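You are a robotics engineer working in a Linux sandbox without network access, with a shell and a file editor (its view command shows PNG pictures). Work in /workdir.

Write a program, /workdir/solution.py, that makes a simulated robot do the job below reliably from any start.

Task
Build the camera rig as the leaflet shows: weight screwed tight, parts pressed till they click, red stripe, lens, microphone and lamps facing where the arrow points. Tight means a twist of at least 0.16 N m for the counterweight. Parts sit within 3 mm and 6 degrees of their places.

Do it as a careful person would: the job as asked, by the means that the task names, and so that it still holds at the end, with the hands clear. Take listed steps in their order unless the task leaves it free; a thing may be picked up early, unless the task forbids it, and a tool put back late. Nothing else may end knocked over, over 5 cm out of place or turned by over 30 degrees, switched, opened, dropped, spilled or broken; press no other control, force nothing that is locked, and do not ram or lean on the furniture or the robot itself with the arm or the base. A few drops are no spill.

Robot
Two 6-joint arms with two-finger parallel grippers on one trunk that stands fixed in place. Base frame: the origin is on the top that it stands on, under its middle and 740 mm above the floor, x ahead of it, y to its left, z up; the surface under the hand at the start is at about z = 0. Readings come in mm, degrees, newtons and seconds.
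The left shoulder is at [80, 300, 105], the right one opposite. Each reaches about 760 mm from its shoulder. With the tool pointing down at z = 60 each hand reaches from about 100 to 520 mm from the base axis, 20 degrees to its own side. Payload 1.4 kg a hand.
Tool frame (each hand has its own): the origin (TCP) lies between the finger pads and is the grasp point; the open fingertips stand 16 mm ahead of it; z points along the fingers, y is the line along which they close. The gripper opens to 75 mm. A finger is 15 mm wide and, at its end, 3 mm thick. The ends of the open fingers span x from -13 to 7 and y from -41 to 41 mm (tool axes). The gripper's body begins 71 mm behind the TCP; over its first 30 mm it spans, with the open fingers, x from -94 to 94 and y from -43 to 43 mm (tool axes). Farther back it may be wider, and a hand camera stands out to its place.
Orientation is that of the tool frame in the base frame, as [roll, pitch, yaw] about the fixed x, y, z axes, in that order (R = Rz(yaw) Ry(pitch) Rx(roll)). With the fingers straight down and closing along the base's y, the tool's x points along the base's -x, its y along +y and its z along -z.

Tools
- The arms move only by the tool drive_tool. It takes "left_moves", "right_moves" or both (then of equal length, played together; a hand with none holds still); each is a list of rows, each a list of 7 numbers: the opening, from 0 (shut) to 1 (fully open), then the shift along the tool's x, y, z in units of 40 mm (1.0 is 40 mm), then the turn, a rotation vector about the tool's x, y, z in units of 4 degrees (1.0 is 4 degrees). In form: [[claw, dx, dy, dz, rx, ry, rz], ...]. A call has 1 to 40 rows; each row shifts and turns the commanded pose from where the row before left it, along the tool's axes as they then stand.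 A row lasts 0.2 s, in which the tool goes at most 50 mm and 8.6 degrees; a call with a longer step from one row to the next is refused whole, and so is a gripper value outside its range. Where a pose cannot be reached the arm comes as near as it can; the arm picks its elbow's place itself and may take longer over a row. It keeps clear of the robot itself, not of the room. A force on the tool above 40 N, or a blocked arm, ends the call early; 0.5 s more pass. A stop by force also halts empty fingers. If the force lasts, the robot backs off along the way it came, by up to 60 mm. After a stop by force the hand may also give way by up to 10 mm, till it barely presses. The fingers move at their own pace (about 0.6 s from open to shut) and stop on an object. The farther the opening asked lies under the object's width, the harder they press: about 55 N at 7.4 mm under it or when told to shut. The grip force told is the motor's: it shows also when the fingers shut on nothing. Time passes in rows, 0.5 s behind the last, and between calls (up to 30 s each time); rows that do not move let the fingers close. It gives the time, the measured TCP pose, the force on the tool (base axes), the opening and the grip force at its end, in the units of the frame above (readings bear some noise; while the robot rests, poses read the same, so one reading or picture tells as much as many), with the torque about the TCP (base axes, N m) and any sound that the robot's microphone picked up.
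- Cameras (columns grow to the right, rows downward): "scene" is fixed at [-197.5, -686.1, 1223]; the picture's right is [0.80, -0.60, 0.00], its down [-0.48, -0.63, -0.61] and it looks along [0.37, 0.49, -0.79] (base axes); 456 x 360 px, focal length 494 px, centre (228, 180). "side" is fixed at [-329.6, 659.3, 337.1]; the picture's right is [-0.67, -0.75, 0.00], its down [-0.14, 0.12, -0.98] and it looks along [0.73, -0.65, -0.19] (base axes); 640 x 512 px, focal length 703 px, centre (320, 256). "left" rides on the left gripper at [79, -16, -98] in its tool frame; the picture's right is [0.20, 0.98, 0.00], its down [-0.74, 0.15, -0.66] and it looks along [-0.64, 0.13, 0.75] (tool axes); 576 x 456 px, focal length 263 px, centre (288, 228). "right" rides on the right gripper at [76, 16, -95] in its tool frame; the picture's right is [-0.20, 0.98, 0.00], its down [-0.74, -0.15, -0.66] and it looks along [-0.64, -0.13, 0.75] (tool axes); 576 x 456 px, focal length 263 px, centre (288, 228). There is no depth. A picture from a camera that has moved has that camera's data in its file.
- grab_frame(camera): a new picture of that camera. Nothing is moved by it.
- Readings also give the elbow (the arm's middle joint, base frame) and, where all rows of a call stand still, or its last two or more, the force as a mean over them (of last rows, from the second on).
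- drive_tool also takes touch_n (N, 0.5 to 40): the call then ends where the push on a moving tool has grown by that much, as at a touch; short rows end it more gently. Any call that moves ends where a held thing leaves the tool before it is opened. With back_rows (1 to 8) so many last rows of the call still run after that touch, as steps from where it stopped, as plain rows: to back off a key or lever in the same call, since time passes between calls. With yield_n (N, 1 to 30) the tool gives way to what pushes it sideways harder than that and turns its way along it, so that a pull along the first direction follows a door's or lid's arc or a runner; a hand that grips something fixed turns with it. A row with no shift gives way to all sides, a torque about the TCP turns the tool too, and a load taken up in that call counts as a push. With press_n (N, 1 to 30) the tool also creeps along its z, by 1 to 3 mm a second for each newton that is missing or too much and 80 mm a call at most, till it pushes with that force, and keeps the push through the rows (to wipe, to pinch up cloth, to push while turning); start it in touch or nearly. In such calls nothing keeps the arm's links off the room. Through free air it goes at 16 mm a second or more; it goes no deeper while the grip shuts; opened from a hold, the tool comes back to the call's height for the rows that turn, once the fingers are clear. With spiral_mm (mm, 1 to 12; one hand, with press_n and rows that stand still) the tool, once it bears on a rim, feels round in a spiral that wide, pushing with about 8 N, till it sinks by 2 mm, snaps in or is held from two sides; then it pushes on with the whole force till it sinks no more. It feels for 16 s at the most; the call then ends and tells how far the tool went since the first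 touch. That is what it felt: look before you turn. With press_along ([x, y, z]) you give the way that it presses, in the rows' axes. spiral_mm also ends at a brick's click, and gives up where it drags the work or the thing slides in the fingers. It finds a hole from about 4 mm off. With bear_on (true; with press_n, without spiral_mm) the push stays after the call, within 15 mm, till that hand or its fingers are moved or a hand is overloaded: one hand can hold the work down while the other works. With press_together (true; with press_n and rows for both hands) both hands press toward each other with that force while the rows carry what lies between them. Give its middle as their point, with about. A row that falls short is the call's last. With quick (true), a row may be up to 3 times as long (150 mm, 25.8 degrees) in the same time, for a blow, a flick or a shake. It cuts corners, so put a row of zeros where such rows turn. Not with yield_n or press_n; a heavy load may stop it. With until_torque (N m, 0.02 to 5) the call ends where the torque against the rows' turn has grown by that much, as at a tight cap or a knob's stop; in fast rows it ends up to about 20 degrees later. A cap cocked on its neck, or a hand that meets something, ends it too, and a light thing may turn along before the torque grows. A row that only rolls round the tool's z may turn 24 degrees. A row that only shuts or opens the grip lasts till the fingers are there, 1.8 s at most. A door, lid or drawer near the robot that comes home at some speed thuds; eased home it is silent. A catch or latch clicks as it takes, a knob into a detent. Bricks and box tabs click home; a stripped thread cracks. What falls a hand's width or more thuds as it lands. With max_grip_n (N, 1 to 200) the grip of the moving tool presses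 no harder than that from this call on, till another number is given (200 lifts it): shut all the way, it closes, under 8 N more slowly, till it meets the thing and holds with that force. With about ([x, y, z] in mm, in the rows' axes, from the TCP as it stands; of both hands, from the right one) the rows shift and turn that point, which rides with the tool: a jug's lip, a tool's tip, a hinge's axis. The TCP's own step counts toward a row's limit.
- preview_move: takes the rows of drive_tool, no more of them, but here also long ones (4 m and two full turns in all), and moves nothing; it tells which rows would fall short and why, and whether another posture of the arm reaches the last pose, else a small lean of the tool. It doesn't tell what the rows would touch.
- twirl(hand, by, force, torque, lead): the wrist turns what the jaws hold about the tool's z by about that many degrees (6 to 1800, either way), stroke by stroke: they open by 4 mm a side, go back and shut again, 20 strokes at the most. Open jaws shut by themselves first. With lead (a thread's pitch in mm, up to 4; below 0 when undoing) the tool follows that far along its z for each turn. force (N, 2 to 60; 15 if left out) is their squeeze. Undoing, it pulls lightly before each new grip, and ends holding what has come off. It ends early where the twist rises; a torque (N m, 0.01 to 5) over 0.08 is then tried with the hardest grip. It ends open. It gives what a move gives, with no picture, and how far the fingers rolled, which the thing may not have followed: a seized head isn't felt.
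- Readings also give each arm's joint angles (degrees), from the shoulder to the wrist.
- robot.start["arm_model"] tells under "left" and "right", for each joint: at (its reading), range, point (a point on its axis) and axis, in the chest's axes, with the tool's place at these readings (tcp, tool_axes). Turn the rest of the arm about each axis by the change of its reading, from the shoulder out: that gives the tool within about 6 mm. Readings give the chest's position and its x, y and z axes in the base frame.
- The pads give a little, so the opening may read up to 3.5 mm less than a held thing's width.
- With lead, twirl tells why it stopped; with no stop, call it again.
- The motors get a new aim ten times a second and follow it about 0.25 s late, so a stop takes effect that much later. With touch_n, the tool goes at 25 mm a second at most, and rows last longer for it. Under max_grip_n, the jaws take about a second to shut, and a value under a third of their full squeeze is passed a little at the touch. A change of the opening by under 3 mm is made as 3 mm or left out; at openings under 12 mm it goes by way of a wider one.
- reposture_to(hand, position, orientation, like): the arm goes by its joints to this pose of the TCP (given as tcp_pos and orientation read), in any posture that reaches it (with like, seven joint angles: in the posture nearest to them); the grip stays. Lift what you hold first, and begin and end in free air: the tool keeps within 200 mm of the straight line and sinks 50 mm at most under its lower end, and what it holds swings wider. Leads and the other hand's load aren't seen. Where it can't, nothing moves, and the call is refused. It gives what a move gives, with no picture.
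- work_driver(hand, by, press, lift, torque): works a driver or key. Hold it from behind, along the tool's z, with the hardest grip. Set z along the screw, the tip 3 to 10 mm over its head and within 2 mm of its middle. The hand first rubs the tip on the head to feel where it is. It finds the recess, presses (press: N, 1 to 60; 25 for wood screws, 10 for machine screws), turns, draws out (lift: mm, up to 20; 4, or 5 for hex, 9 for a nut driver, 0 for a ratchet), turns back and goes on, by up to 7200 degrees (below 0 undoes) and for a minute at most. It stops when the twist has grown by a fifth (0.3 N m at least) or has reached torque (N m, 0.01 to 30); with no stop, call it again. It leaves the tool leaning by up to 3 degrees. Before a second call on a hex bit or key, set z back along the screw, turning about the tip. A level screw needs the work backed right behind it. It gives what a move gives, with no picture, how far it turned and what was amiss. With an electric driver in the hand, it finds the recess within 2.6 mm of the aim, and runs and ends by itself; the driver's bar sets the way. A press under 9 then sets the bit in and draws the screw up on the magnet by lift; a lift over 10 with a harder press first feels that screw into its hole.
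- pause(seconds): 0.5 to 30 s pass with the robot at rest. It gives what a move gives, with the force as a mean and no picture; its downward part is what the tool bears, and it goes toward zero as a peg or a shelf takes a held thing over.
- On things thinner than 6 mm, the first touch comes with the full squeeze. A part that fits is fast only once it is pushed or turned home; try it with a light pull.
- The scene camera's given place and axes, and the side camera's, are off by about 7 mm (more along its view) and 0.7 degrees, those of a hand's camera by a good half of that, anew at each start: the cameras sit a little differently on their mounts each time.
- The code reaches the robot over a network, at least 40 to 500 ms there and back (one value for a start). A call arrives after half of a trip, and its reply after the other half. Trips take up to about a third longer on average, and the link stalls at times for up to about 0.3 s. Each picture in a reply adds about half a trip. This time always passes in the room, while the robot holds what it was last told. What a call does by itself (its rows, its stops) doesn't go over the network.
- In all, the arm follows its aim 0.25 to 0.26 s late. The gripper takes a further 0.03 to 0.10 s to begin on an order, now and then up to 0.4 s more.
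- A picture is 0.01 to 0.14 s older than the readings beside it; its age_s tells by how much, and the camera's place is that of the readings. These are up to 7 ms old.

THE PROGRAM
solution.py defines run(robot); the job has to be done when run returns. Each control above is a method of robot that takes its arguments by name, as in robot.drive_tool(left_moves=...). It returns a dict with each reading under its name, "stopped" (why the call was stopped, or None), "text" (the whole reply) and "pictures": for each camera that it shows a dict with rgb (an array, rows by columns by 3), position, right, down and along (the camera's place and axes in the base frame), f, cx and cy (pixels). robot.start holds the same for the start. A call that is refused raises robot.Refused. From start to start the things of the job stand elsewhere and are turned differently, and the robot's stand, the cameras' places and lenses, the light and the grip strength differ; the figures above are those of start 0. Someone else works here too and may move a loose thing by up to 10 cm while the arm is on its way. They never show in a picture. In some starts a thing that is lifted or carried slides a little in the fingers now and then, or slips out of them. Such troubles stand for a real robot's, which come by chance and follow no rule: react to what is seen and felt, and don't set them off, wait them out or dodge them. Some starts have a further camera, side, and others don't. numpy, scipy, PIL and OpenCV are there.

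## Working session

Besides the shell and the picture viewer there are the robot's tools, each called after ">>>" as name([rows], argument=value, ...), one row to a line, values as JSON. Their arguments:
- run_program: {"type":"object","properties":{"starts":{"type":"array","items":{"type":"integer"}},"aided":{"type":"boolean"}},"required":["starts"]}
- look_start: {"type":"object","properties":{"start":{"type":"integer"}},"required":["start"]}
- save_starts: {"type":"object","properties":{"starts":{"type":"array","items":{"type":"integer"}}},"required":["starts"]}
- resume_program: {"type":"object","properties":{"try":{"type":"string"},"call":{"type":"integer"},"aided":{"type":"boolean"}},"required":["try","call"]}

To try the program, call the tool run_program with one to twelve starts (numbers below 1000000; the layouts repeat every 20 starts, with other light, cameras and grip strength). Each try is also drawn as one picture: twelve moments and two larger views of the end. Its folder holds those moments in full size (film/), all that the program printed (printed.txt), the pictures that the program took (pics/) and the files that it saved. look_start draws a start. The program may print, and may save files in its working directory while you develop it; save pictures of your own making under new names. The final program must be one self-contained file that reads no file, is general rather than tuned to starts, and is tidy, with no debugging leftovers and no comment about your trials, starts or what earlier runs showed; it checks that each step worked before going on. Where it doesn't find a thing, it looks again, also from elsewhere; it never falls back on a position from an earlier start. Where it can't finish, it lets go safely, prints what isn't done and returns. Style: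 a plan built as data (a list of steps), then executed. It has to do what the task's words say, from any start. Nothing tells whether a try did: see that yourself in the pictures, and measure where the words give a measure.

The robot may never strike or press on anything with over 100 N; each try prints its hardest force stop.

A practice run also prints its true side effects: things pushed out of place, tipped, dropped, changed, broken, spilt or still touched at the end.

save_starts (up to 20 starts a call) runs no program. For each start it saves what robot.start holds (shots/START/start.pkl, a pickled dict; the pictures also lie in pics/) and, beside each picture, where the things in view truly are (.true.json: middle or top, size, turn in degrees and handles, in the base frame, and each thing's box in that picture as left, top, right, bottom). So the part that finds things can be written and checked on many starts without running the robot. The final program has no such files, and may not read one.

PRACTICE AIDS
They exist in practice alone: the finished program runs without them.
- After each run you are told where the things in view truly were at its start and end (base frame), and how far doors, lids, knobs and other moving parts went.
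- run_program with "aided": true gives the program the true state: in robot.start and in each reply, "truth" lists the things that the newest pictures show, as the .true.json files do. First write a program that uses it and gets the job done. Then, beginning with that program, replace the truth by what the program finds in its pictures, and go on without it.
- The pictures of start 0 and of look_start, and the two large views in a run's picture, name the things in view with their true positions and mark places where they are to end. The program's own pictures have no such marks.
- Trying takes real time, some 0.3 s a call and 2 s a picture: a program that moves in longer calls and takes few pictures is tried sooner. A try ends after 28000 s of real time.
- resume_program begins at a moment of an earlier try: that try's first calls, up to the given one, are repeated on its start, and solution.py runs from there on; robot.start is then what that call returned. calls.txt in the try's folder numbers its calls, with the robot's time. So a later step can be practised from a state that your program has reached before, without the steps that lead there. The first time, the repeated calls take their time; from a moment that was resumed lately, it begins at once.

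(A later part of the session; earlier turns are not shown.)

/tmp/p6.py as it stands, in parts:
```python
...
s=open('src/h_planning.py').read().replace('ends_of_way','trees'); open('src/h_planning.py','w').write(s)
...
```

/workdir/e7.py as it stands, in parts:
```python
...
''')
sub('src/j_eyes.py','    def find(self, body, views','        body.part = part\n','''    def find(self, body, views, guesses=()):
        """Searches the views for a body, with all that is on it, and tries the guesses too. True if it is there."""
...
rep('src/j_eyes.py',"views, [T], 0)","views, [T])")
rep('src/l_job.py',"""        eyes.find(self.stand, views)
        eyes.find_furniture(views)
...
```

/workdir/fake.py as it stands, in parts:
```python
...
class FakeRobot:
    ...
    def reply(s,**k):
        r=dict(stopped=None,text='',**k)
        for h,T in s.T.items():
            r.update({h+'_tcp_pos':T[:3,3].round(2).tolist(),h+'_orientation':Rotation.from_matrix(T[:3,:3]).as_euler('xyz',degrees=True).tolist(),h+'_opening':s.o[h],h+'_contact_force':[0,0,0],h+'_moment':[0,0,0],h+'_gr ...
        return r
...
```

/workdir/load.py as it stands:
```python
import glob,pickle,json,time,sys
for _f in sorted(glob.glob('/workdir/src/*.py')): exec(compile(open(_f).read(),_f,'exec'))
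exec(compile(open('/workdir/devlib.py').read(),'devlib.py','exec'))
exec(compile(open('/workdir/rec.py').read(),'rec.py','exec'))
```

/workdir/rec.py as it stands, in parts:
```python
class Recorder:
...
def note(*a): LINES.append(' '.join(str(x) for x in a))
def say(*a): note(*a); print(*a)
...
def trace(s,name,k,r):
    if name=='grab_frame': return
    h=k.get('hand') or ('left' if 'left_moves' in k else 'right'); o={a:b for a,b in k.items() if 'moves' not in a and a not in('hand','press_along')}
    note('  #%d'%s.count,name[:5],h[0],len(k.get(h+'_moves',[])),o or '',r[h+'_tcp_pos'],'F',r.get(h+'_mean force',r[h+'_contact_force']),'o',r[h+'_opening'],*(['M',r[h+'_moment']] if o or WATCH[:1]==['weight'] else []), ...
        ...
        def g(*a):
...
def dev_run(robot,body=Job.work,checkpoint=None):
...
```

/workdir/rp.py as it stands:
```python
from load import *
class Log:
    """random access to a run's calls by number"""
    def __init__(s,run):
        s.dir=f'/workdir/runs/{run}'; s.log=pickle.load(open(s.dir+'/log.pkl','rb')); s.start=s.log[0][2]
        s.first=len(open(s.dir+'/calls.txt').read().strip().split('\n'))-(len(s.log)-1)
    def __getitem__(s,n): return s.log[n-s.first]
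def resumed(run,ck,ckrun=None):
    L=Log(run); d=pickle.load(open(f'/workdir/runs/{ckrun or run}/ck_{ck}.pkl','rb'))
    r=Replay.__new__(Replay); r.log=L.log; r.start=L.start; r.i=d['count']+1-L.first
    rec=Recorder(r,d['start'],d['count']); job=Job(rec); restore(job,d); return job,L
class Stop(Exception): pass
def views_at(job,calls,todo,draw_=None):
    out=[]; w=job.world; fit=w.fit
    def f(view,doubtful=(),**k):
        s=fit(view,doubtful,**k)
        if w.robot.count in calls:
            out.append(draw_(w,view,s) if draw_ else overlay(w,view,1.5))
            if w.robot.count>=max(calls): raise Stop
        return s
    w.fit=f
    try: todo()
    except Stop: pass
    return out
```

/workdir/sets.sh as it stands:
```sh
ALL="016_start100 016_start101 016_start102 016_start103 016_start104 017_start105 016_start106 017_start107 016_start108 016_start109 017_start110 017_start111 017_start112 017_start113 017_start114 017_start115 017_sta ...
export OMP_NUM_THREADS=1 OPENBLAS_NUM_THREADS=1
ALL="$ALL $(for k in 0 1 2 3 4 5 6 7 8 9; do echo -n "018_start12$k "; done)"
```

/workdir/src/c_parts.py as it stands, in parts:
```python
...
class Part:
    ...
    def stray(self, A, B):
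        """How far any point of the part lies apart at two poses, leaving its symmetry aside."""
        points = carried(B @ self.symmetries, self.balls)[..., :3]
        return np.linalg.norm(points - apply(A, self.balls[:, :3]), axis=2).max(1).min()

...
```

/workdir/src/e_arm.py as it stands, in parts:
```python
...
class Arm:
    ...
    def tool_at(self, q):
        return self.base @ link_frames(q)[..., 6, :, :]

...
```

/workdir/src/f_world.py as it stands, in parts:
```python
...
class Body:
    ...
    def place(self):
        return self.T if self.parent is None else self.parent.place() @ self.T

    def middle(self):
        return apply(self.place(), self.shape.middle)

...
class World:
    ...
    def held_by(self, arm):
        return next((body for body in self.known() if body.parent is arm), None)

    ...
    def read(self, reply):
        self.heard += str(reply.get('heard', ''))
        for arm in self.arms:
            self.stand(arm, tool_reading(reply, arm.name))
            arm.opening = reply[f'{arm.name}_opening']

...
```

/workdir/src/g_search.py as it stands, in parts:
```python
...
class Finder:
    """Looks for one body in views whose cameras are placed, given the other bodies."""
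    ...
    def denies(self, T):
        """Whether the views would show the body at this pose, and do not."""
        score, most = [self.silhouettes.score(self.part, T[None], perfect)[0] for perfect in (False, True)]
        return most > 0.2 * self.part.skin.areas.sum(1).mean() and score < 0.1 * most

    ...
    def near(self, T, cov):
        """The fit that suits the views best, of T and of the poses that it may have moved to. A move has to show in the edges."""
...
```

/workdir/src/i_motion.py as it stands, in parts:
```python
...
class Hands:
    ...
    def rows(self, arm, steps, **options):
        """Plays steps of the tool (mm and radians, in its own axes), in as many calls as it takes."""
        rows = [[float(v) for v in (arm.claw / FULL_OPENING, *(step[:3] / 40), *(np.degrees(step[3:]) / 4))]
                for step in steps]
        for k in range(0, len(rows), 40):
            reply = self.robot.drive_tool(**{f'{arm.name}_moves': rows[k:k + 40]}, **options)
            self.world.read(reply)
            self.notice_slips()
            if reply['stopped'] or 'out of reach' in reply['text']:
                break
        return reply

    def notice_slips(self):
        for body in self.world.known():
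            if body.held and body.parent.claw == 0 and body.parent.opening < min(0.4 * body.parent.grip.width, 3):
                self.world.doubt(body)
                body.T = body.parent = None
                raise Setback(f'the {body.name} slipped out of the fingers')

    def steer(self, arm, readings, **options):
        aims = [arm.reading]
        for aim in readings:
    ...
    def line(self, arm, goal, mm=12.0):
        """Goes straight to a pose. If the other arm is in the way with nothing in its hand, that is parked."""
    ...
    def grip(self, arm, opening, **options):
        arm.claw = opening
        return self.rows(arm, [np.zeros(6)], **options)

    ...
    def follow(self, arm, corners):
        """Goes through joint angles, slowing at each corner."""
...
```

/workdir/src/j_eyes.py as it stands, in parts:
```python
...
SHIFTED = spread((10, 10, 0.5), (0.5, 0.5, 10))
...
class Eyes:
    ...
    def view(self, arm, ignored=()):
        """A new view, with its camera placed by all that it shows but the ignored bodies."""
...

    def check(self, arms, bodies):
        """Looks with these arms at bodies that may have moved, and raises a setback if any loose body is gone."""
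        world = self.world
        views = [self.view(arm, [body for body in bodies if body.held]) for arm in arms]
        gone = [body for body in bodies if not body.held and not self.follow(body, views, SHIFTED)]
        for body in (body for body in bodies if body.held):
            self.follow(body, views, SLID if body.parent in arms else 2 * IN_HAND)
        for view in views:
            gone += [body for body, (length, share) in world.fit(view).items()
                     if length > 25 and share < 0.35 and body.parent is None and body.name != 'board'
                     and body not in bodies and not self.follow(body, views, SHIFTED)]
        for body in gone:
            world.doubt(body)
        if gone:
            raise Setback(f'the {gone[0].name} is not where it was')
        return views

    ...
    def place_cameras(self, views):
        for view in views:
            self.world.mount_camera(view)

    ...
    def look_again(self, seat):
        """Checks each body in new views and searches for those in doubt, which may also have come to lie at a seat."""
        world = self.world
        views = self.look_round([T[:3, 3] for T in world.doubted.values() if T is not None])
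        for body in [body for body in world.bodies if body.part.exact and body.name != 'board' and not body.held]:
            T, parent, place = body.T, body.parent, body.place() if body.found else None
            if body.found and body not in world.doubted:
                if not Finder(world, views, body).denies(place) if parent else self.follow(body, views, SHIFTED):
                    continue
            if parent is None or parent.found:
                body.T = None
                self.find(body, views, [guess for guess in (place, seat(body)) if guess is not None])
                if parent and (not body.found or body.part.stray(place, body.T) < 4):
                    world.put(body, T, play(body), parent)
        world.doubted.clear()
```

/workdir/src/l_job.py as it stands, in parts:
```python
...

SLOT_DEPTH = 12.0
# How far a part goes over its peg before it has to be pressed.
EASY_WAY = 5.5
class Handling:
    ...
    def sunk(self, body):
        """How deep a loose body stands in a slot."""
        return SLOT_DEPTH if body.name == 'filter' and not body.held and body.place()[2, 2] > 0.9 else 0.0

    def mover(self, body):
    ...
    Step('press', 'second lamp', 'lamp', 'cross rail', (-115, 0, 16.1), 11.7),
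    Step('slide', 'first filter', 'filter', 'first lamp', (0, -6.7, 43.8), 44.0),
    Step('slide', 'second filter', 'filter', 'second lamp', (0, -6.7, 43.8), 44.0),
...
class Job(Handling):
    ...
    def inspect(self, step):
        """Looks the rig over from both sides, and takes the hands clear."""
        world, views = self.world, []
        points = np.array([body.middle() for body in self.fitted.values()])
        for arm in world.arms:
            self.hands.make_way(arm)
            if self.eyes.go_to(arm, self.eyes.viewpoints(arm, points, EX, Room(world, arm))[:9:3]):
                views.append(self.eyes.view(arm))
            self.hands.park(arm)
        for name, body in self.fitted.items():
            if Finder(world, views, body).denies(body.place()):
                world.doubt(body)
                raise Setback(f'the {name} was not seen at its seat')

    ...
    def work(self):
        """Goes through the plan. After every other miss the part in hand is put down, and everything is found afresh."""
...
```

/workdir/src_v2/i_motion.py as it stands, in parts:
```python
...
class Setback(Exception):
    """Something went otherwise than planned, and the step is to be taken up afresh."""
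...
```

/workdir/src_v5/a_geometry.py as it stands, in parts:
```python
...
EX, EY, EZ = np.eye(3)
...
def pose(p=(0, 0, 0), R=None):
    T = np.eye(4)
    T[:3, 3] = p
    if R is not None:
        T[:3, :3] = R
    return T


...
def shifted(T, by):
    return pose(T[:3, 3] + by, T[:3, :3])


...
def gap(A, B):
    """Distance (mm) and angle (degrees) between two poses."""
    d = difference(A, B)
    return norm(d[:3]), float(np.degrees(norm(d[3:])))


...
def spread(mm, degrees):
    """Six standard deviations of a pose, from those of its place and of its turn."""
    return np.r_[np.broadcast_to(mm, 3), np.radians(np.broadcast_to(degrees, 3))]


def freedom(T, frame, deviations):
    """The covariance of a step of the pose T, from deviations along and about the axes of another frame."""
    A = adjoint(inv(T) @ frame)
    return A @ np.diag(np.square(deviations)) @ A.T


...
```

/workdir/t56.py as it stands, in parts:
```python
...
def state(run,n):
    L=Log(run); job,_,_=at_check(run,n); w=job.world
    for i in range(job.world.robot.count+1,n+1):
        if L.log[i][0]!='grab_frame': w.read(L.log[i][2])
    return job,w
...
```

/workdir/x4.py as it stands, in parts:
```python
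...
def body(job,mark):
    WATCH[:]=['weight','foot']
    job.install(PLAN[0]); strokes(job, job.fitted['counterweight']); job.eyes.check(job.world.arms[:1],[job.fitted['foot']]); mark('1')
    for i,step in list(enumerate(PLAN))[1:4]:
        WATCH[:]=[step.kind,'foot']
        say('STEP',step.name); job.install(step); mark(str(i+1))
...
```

```bash
cd /workdir; . ./sets.sh; cat > t70.py <<'E'
# inspection views: how each fitted part measures
import cal,re
from rp import *
for run in sys.argv[1:]:
    tr=open(f'runs/{run}/trace.txt').read(); m=re.findall(r'STEP inspect rig #(\d+)',tr)
    if not m: continue
    a=int(m[-1]); job,L=resumed(run,a); w=job.world; V=[]; r=w.robot.r
    for n in range(a+1,len(L.log)):
        name,k,rep=L[n]
        if name=='grab_frame': r.i=n; V.append(job.eyes.view(w.arms[k['camera']=='right']))
        else: w.read(rep)
    job.eyes.place_cameras(V); out=[]
    for name,b in job.fitted.items():
        F=Finder(w,V,b); T=b.place(); cov=freedom(T,pose(b.middle()),spread(4,3)); f=F.near(T,cov)
        T2=shifted(T,6*EZ); g=F.near(T2,cov)
        out.append('%s:%.0f/%.2f s%.0f%s(%.0f)'%(b.name[:3],f[1],f[2],b.part.stray(T,f[0]),'D'*int(F.denies(T)),b.part.stray(T2,g[0])))
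    print(run[-3:],len(V),*out,flush=True)
E
python t70.py $(ls runs | grep -E '^01[89]')
```

```text
120 2 foo:83/1.00 s1(7) wei:54/0.56 s0(6) col:135/0.74 s0(7) rai:324/0.96 s0(6) cam:120/0.84 s0(6) mic:58/0.90 s0(7) lam:119/0.95 s3(7) lam:118/0.93 s2(6) fil:75/0.97 s2(9) fil:53/0.97 s2(6)
121 2 foo:116/0.99 s0(6) wei:58/0.59 s0(7) col:144/0.75 s0(5) rai:287/0.93 s0(10) cam:116/0.91 s0(6) mic:71/0.85 s0(5) lam:127/0.92 s0(6) lam:125/0.87 s0(6) fil:43/1.00 s0(8) fil:65/0.97 s0(7)
122 2 foo:151/0.90 s0(7) wei:60/0.68 s1(6) col:155/0.69 s1(0) rai:320/0.94 s1(8) cam:135/0.91 s2(6) mic:102/0.86 s2(5) lam:156/0.95 s0(6) lam:144/0.92 s0(6) fil:49/1.00 s4(9) fil:85/0.91 s3(5)
125 2 foo:154/0.98 s0(5) wei:50/0.53 s0(0) col:159/0.75 s5(8) rai:346/0.97 s0(9) cam:118/0.87 s1(6) mic:108/0.84 s4(6) lam:84/0.91 s0(6) lam:157/0.91 s2(8) fil:6/1.00 s5(3) fil:82/0.89 s0(9)
127 2 foo:71/1.00 s0(6) wei:34/0.75 s0(5) col:113/0.83 s0(0) rai:269/0.96 s0(7) cam:140/0.88 s0(6) mic:73/0.87 s0(6) lam:120/0.99 s0(7) lam:147/0.94 s0(6) fil:70/0.96 s10(12) fil:116/0.92 s0(7)
128 1 foo:135/0.99 s0(6) wei:30/0.64 s0(9) col:69/0.91 s3(5) rai:133/0.98 s0(6) cam:69/0.95 s0(6) mic:61/0.93 s0(6) lam:89/0.99 s0(7) lam:25/1.00 s0(7) fil:71/0.89 s0(8) fil:0/0.00 s0(0)
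131 2 foo:99/0.99 s0(6) wei:41/0.54 s1(5) col:113/0.74 s0(0) rai:261/0.96 s0(7) cam:111/0.92 s0(6) mic:110/0.95 s0(6) lam:124/0.96 s0(6) lam:111/0.90 s2(7) fil:35/0.92 s0(8) fil:53/1.00 s0(7)
132 2 foo:104/1.00 s0(6) wei:54/0.59 s2(4) col:130/0.71 s0(0) rai:330/0.96 s0(6) cam:119/0.85 s0(7) mic:55/0.90 s0(5) lam:123/0.87 s0(6) lam:163/0.96 s0(6) fil:77/0.94 s0(9) fil:62/0.97 s2(6)
133 2 foo:112/0.94 s0(5) wei:44/0.59 s0(4) col:129/0.88 s0(0) rai:319/0.97 s0(7) cam:114/0.92 s0(6) mic:70/0.87 s0(5) lam:147/0.94 s0(7) lam:168/0.90 s0(6) fil:27/1.00 s0(8) fil:100/0.94 s7(9)
134 2 foo:104/0.91 s0(4) wei:20/0.93 s1(5) col:84/0.64 s0(0) rai:177/0.96 s0(7) cam:120/0.92 s0(6) mic:164/0.85 s0(6) lam:103/0.96 s0(0) lam:182/0.88 s0(3) fil:11/1.00 s5(6) fil:90/0.95 s0(6)
135 2 foo:94/0.96 s0(8) wei:43/0.52 s0(6) col:103/0.85 s0(0) rai:254/0.99 s0(6) cam:126/0.92 s0(6) mic:100/0.86 s0(5) lam:129/0.97 s0(6) lam:123/0.89 s0(6) fil:65/0.99 s5(6) fil:121/0.90 s6(8)
136 1 foo:35/1.00 s0(5) wei:52/0.52 s0(5) col:48/0.84 s0(0) rai:155/0.96 s0(6) cam:48/0.90 s3(6) mic:63/0.90 s0(5) lam:41/0.95 s0(6) lam:69/0.97 s0(7) fil:32/1.00 s0(8) fil:42/0.79 s4(3)
138 1 foo:33/1.00 s0(7) wei:44/0.68 s0(6) col:45/0.92 s0(0) rai:155/0.99 s0(7) cam:51/0.91 s0(9) mic:66/0.96 s0(9) lam:41/0.99 s0(7) lam:74/0.94 s0(6) fil:34/1.00 s0(8) fil:48/0.82 s0(10)
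139 2 foo:138/0.96 s0(9) wei:67/0.61 s0(0) col:164/0.74 s0(0) rai:331/0.97 s0(8) cam:126/0.91 s0(6) mic:124/0.91 s0(6) lam:123/0.98 s0(3) lam:103/0.95 s0(2) fil:33/0.93 s4(7) fil:74/0.98 s8(9)
```

```bash
cd /workdir; . ./sets.sh; python - <<'E'
from ed import *
E='src/j_eyes.py'
rep(E,"    def check(self, arms, bodies):",'''    def sits(self, body, views):
        """False if the views show that a body is gone from its place on another, or stands proud of it."""
        T, finder = body.place(), Finder(self.world, views, body)
        found, length, share = finder.near(T, freedom(T, pose(body.middle()), spread(4, 3)))
        return found[2, 3] < T[2, 3] + 3.5 if length > 40 and share > 0.8 else not finder.denies(T)

    def check(self, arms, bodies):''')
rep(E,"if not Finder(world, views, body).denies(place) if parent else self.follow(body, views, SHIFTED):","if self.sits(body, views) if parent else self.follow(body, views, SHIFTED):")
rep(E,"if parent and (not body.found or body.part.stray(place, body.T) < 4):","if parent and (not body.found or (gap(place, body.T)[0] < 3.5 and body.part.stray(place, body.T) < 10)):")
J='src/l_job.py'
rep(J,"if Finder(world, views, body).denies(body.place()):","if not self.eyes.sits(body, views):")
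rep(J,'''        """How deep a loose body stands in a slot."""
        return SLOT_DEPTH if body.name == 'filter' and not body.held and body.place()[2, 2] > 0.9 else 0.0
''','''        """How deep a loose filter stands in its stand or, higher up, in a lamp."""
        if body.name != 'filter' or body.held or body.place()[2, 2] < 0.9:
            return 0.0
        return SLOT_DEPTH if body.place()[2, 3] < 100 else CHANNEL_DEPTH
''')
rep(J,"SLOT_DEPTH = 12.0\n","SLOT_DEPTH, CHANNEL_DEPTH = 12.0, 44.0\n")
rep(J,"(0, -6.7, 43.8), 44.0)","(0, -6.7, 43.8), CHANNEL_DEPTH)")
M='src/i_motion.py'
rep(M,"            self.notice_slips()\n","            self.notice_mishaps(reply)\n")
rep(M,"    def notice_slips(self):\n","    def notice_mishaps(self, reply):\n")
rep(M,"""                raise Setback(f'the {body.name} slipped out of the fingers')
""","""                raise Setback(f'the {body.name} slipped out of the fingers')
        if 'pop' in str(reply.get('heard', '')):
            raise Setback('a part was heard coming off')
""")
E
sed -i "s/out.append('%s:%.0f.*/out.append('%s:%.1f%s%s'%(b.name[:3],f[0][2,3]-T[2,3],'!'*int(not job.eyes.sits(b,V)),'?'*int(f[1]<40 or f[2]<.8)))/; s/T2=shifted.*/pass/" t70.py; python t70.py $(ls runs | grep -E '^01[89]'); cat o1.txt.a o1.txt.b
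```

```text
120 2 foo:-0.1 wei:0.0? col:-0.1? rai:-0.0 cam:0.1 mic:0.0 lam:0.2 lam:0.2 fil:0.2 fil:0.0
121 2 foo:0.0 wei:0.0? col:0.0? rai:-0.0 cam:0.1 mic:0.1 lam:-0.0 lam:0.1 fil:0.0 fil:0.1
122 2 foo:0.1 wei:0.9? col:0.4? rai:0.0 cam:1.0 mic:1.0 lam:0.1 lam:0.1 fil:0.6 fil:2.0
125 2 foo:0.1 wei:0.1? col:-0.5? rai:0.1 cam:0.8 mic:2.4 lam:0.2 lam:0.5 fil:1.8? fil:0.1
127 2 foo:-0.1 wei:0.1? col:-0.0 rai:-0.2 cam:0.0 mic:0.1 lam:-0.1 lam:-0.0 fil:0.8 fil:-0.1
128 1 foo:0.0 wei:0.1? col:-0.1 rai:0.1 cam:0.1 mic:0.1 lam:0.1 lam:0.1? fil:0.0 fil:0.0?
131 2 foo:-0.1 wei:1.0? col:0.0? rai:0.0 cam:0.0 mic:0.2 lam:-0.0 lam:-0.5 fil:-0.0? fil:-0.1
132 2 foo:-0.0 wei:1.5? col:0.0? rai:0.2 cam:0.2 mic:0.3 lam:0.2 lam:0.1 fil:0.1 fil:0.4
133 2 foo:0.0 wei:0.0? col:-0.0 rai:0.0 cam:0.2 mic:0.2 lam:0.1 lam:0.1 fil:0.1? fil:1.5
134 2 foo:0.1 wei:1.2? col:-0.0? rai:-0.0 cam:0.0 mic:0.2 lam:0.0 lam:0.1 fil:-0.2? fil:0.2
135 2 foo:0.1 wei:0.0? col:0.0 rai:0.1 cam:0.1 mic:0.2 lam:0.1 lam:0.1 fil:1.2 fil:0.4
136 1 foo:0.1? wei:0.0? col:-0.0 rai:0.1 cam:0.3 mic:0.2 lam:0.1 lam:-0.0 fil:0.1? fil:2.8?
138 1 foo:0.0? wei:0.0? col:0.0 rai:-0.0 cam:0.0 mic:0.2 lam:0.1 lam:-0.0 fil:0.1? fil:0.1
139 2 foo:-0.1 wei:-0.1? col:-0.0? rai:-0.0 cam:0.2 mic:0.2 lam:-0.1 lam:-0.0 fil:0.8? fil:0.9
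016_start100 65  | rail:805/0.80/0.54
016_start102 65  | 
016_start104 49  | weig:287/0.94/0.33
016_start101 64 napk![5, -19, 1, 0, 0] | 
016_start103 71  | 
017_start105 76  | weig:344/0.75/0.63
```

```bash
cd /workdir; sed -i 's/T\[2, 3\] + 3.5 if length/T[2, 3] + 4 if length/' src/j_eyes.py; cat > x8.py <<'E'
def run(robot):
    import zlib
    h=zlib.crc32(robot.start['pictures']['left']['rgb'].tobytes())
    kind=['filter','column','camera','microphone','lamp','filter','rail','microphone','column'][h%9]
    def body(job):
        follow=job.hands.follow; state={'done':False}; say('practice drop of',kind)
        def dropping(arm,corners):
            held=job.world.held_by(arm)
            if held and held.name==kind and not state['done'] and gap(arm.tool_at(corners[0]),arm.tool_at(corners[-1]))[0]>60:
                state['done']=True; note('PRACTICE DROP #%d'%job.world.robot.count)
                mid=corners[0]+0.45*(corners[1]-corners[0]); follow(arm,[corners[0],mid])
                job.hands.grip(arm,min(arm.opening+14,75)); job.hands.rows(arm,np.zeros((3,6))); job.hands.line(arm,arm.place()@pose(-25*EZ)); job.hands.grip(arm,0)
            follow(arm,corners)
        job.hands.follow=dropping
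        job.work()
    dev_run(robot,body)
E
sleep 570; cat o1.txt.a o1.txt.b
```

```text
016_start100 65  | rail:805/0.80/0.54
016_start102 65  | 
016_start104 49  | weig:287/0.94/0.33
016_start106 90  | weig:319/0.78/0.58
016_start108 45  | weig:333/0.91/0.38
017_start110 53  | weig:360/0.74/0.64
017_start112 43  | 
017_start114 35  | 
017_start116 45  | 
017_start118 30 lamp![1, -5, -2, 0, 0] | 
007_start0 57  | rail:788/0.74/0.48
008_start1 43  | 
015_start2 45  | 
018_start121 45  | 
018_start123 74  | lamp:244/0.79/0.61
018_start125 57  | weig:348/0.73/0.61
016_start101 64 napk![5, -19, 1, 0, 0] | 
016_start103 71  | 
017_start105 76  | weig:344/0.75/0.63
017_start107 62  | 
016_start109 42  | weig:309/0.91/0.39
017_start111 55 napk![3, -13, 1, -2, 0] | weig:306/0.57/0.54
017_start113 37  | 
017_start115 41  | 
017_start117 47  | stan:684/0.78/0.60 colu:482/0.76/0.51
017_start119 31  | 
007_start3 36 napk![6, -16, 0, 0, 0] | 
015_start1 42  | 
018_start120 72  | rail:805/0.74/0.46
018_start122 55 napk![8, -17, 0, 1, 0] | 
018_start124 48  | stan:696/0.76/0.57 weig:288/0.91/0.38
```

```bash
cd /workdir; sleep 420; tail -5 o1.txt | cut -c1-150; cat o2.txt.a o2.txt.b
```

```text
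018_start127 46  | 
018_start128 40  | 
018_start129 44  | weig:311/0.90/0.37
015_start2 45  | 
007_start3 36 napk![6, -16, 0, 0, 0] | cat: o2.txt.a: No such file or directory
cat: o2.txt.b: No such file or directory
```

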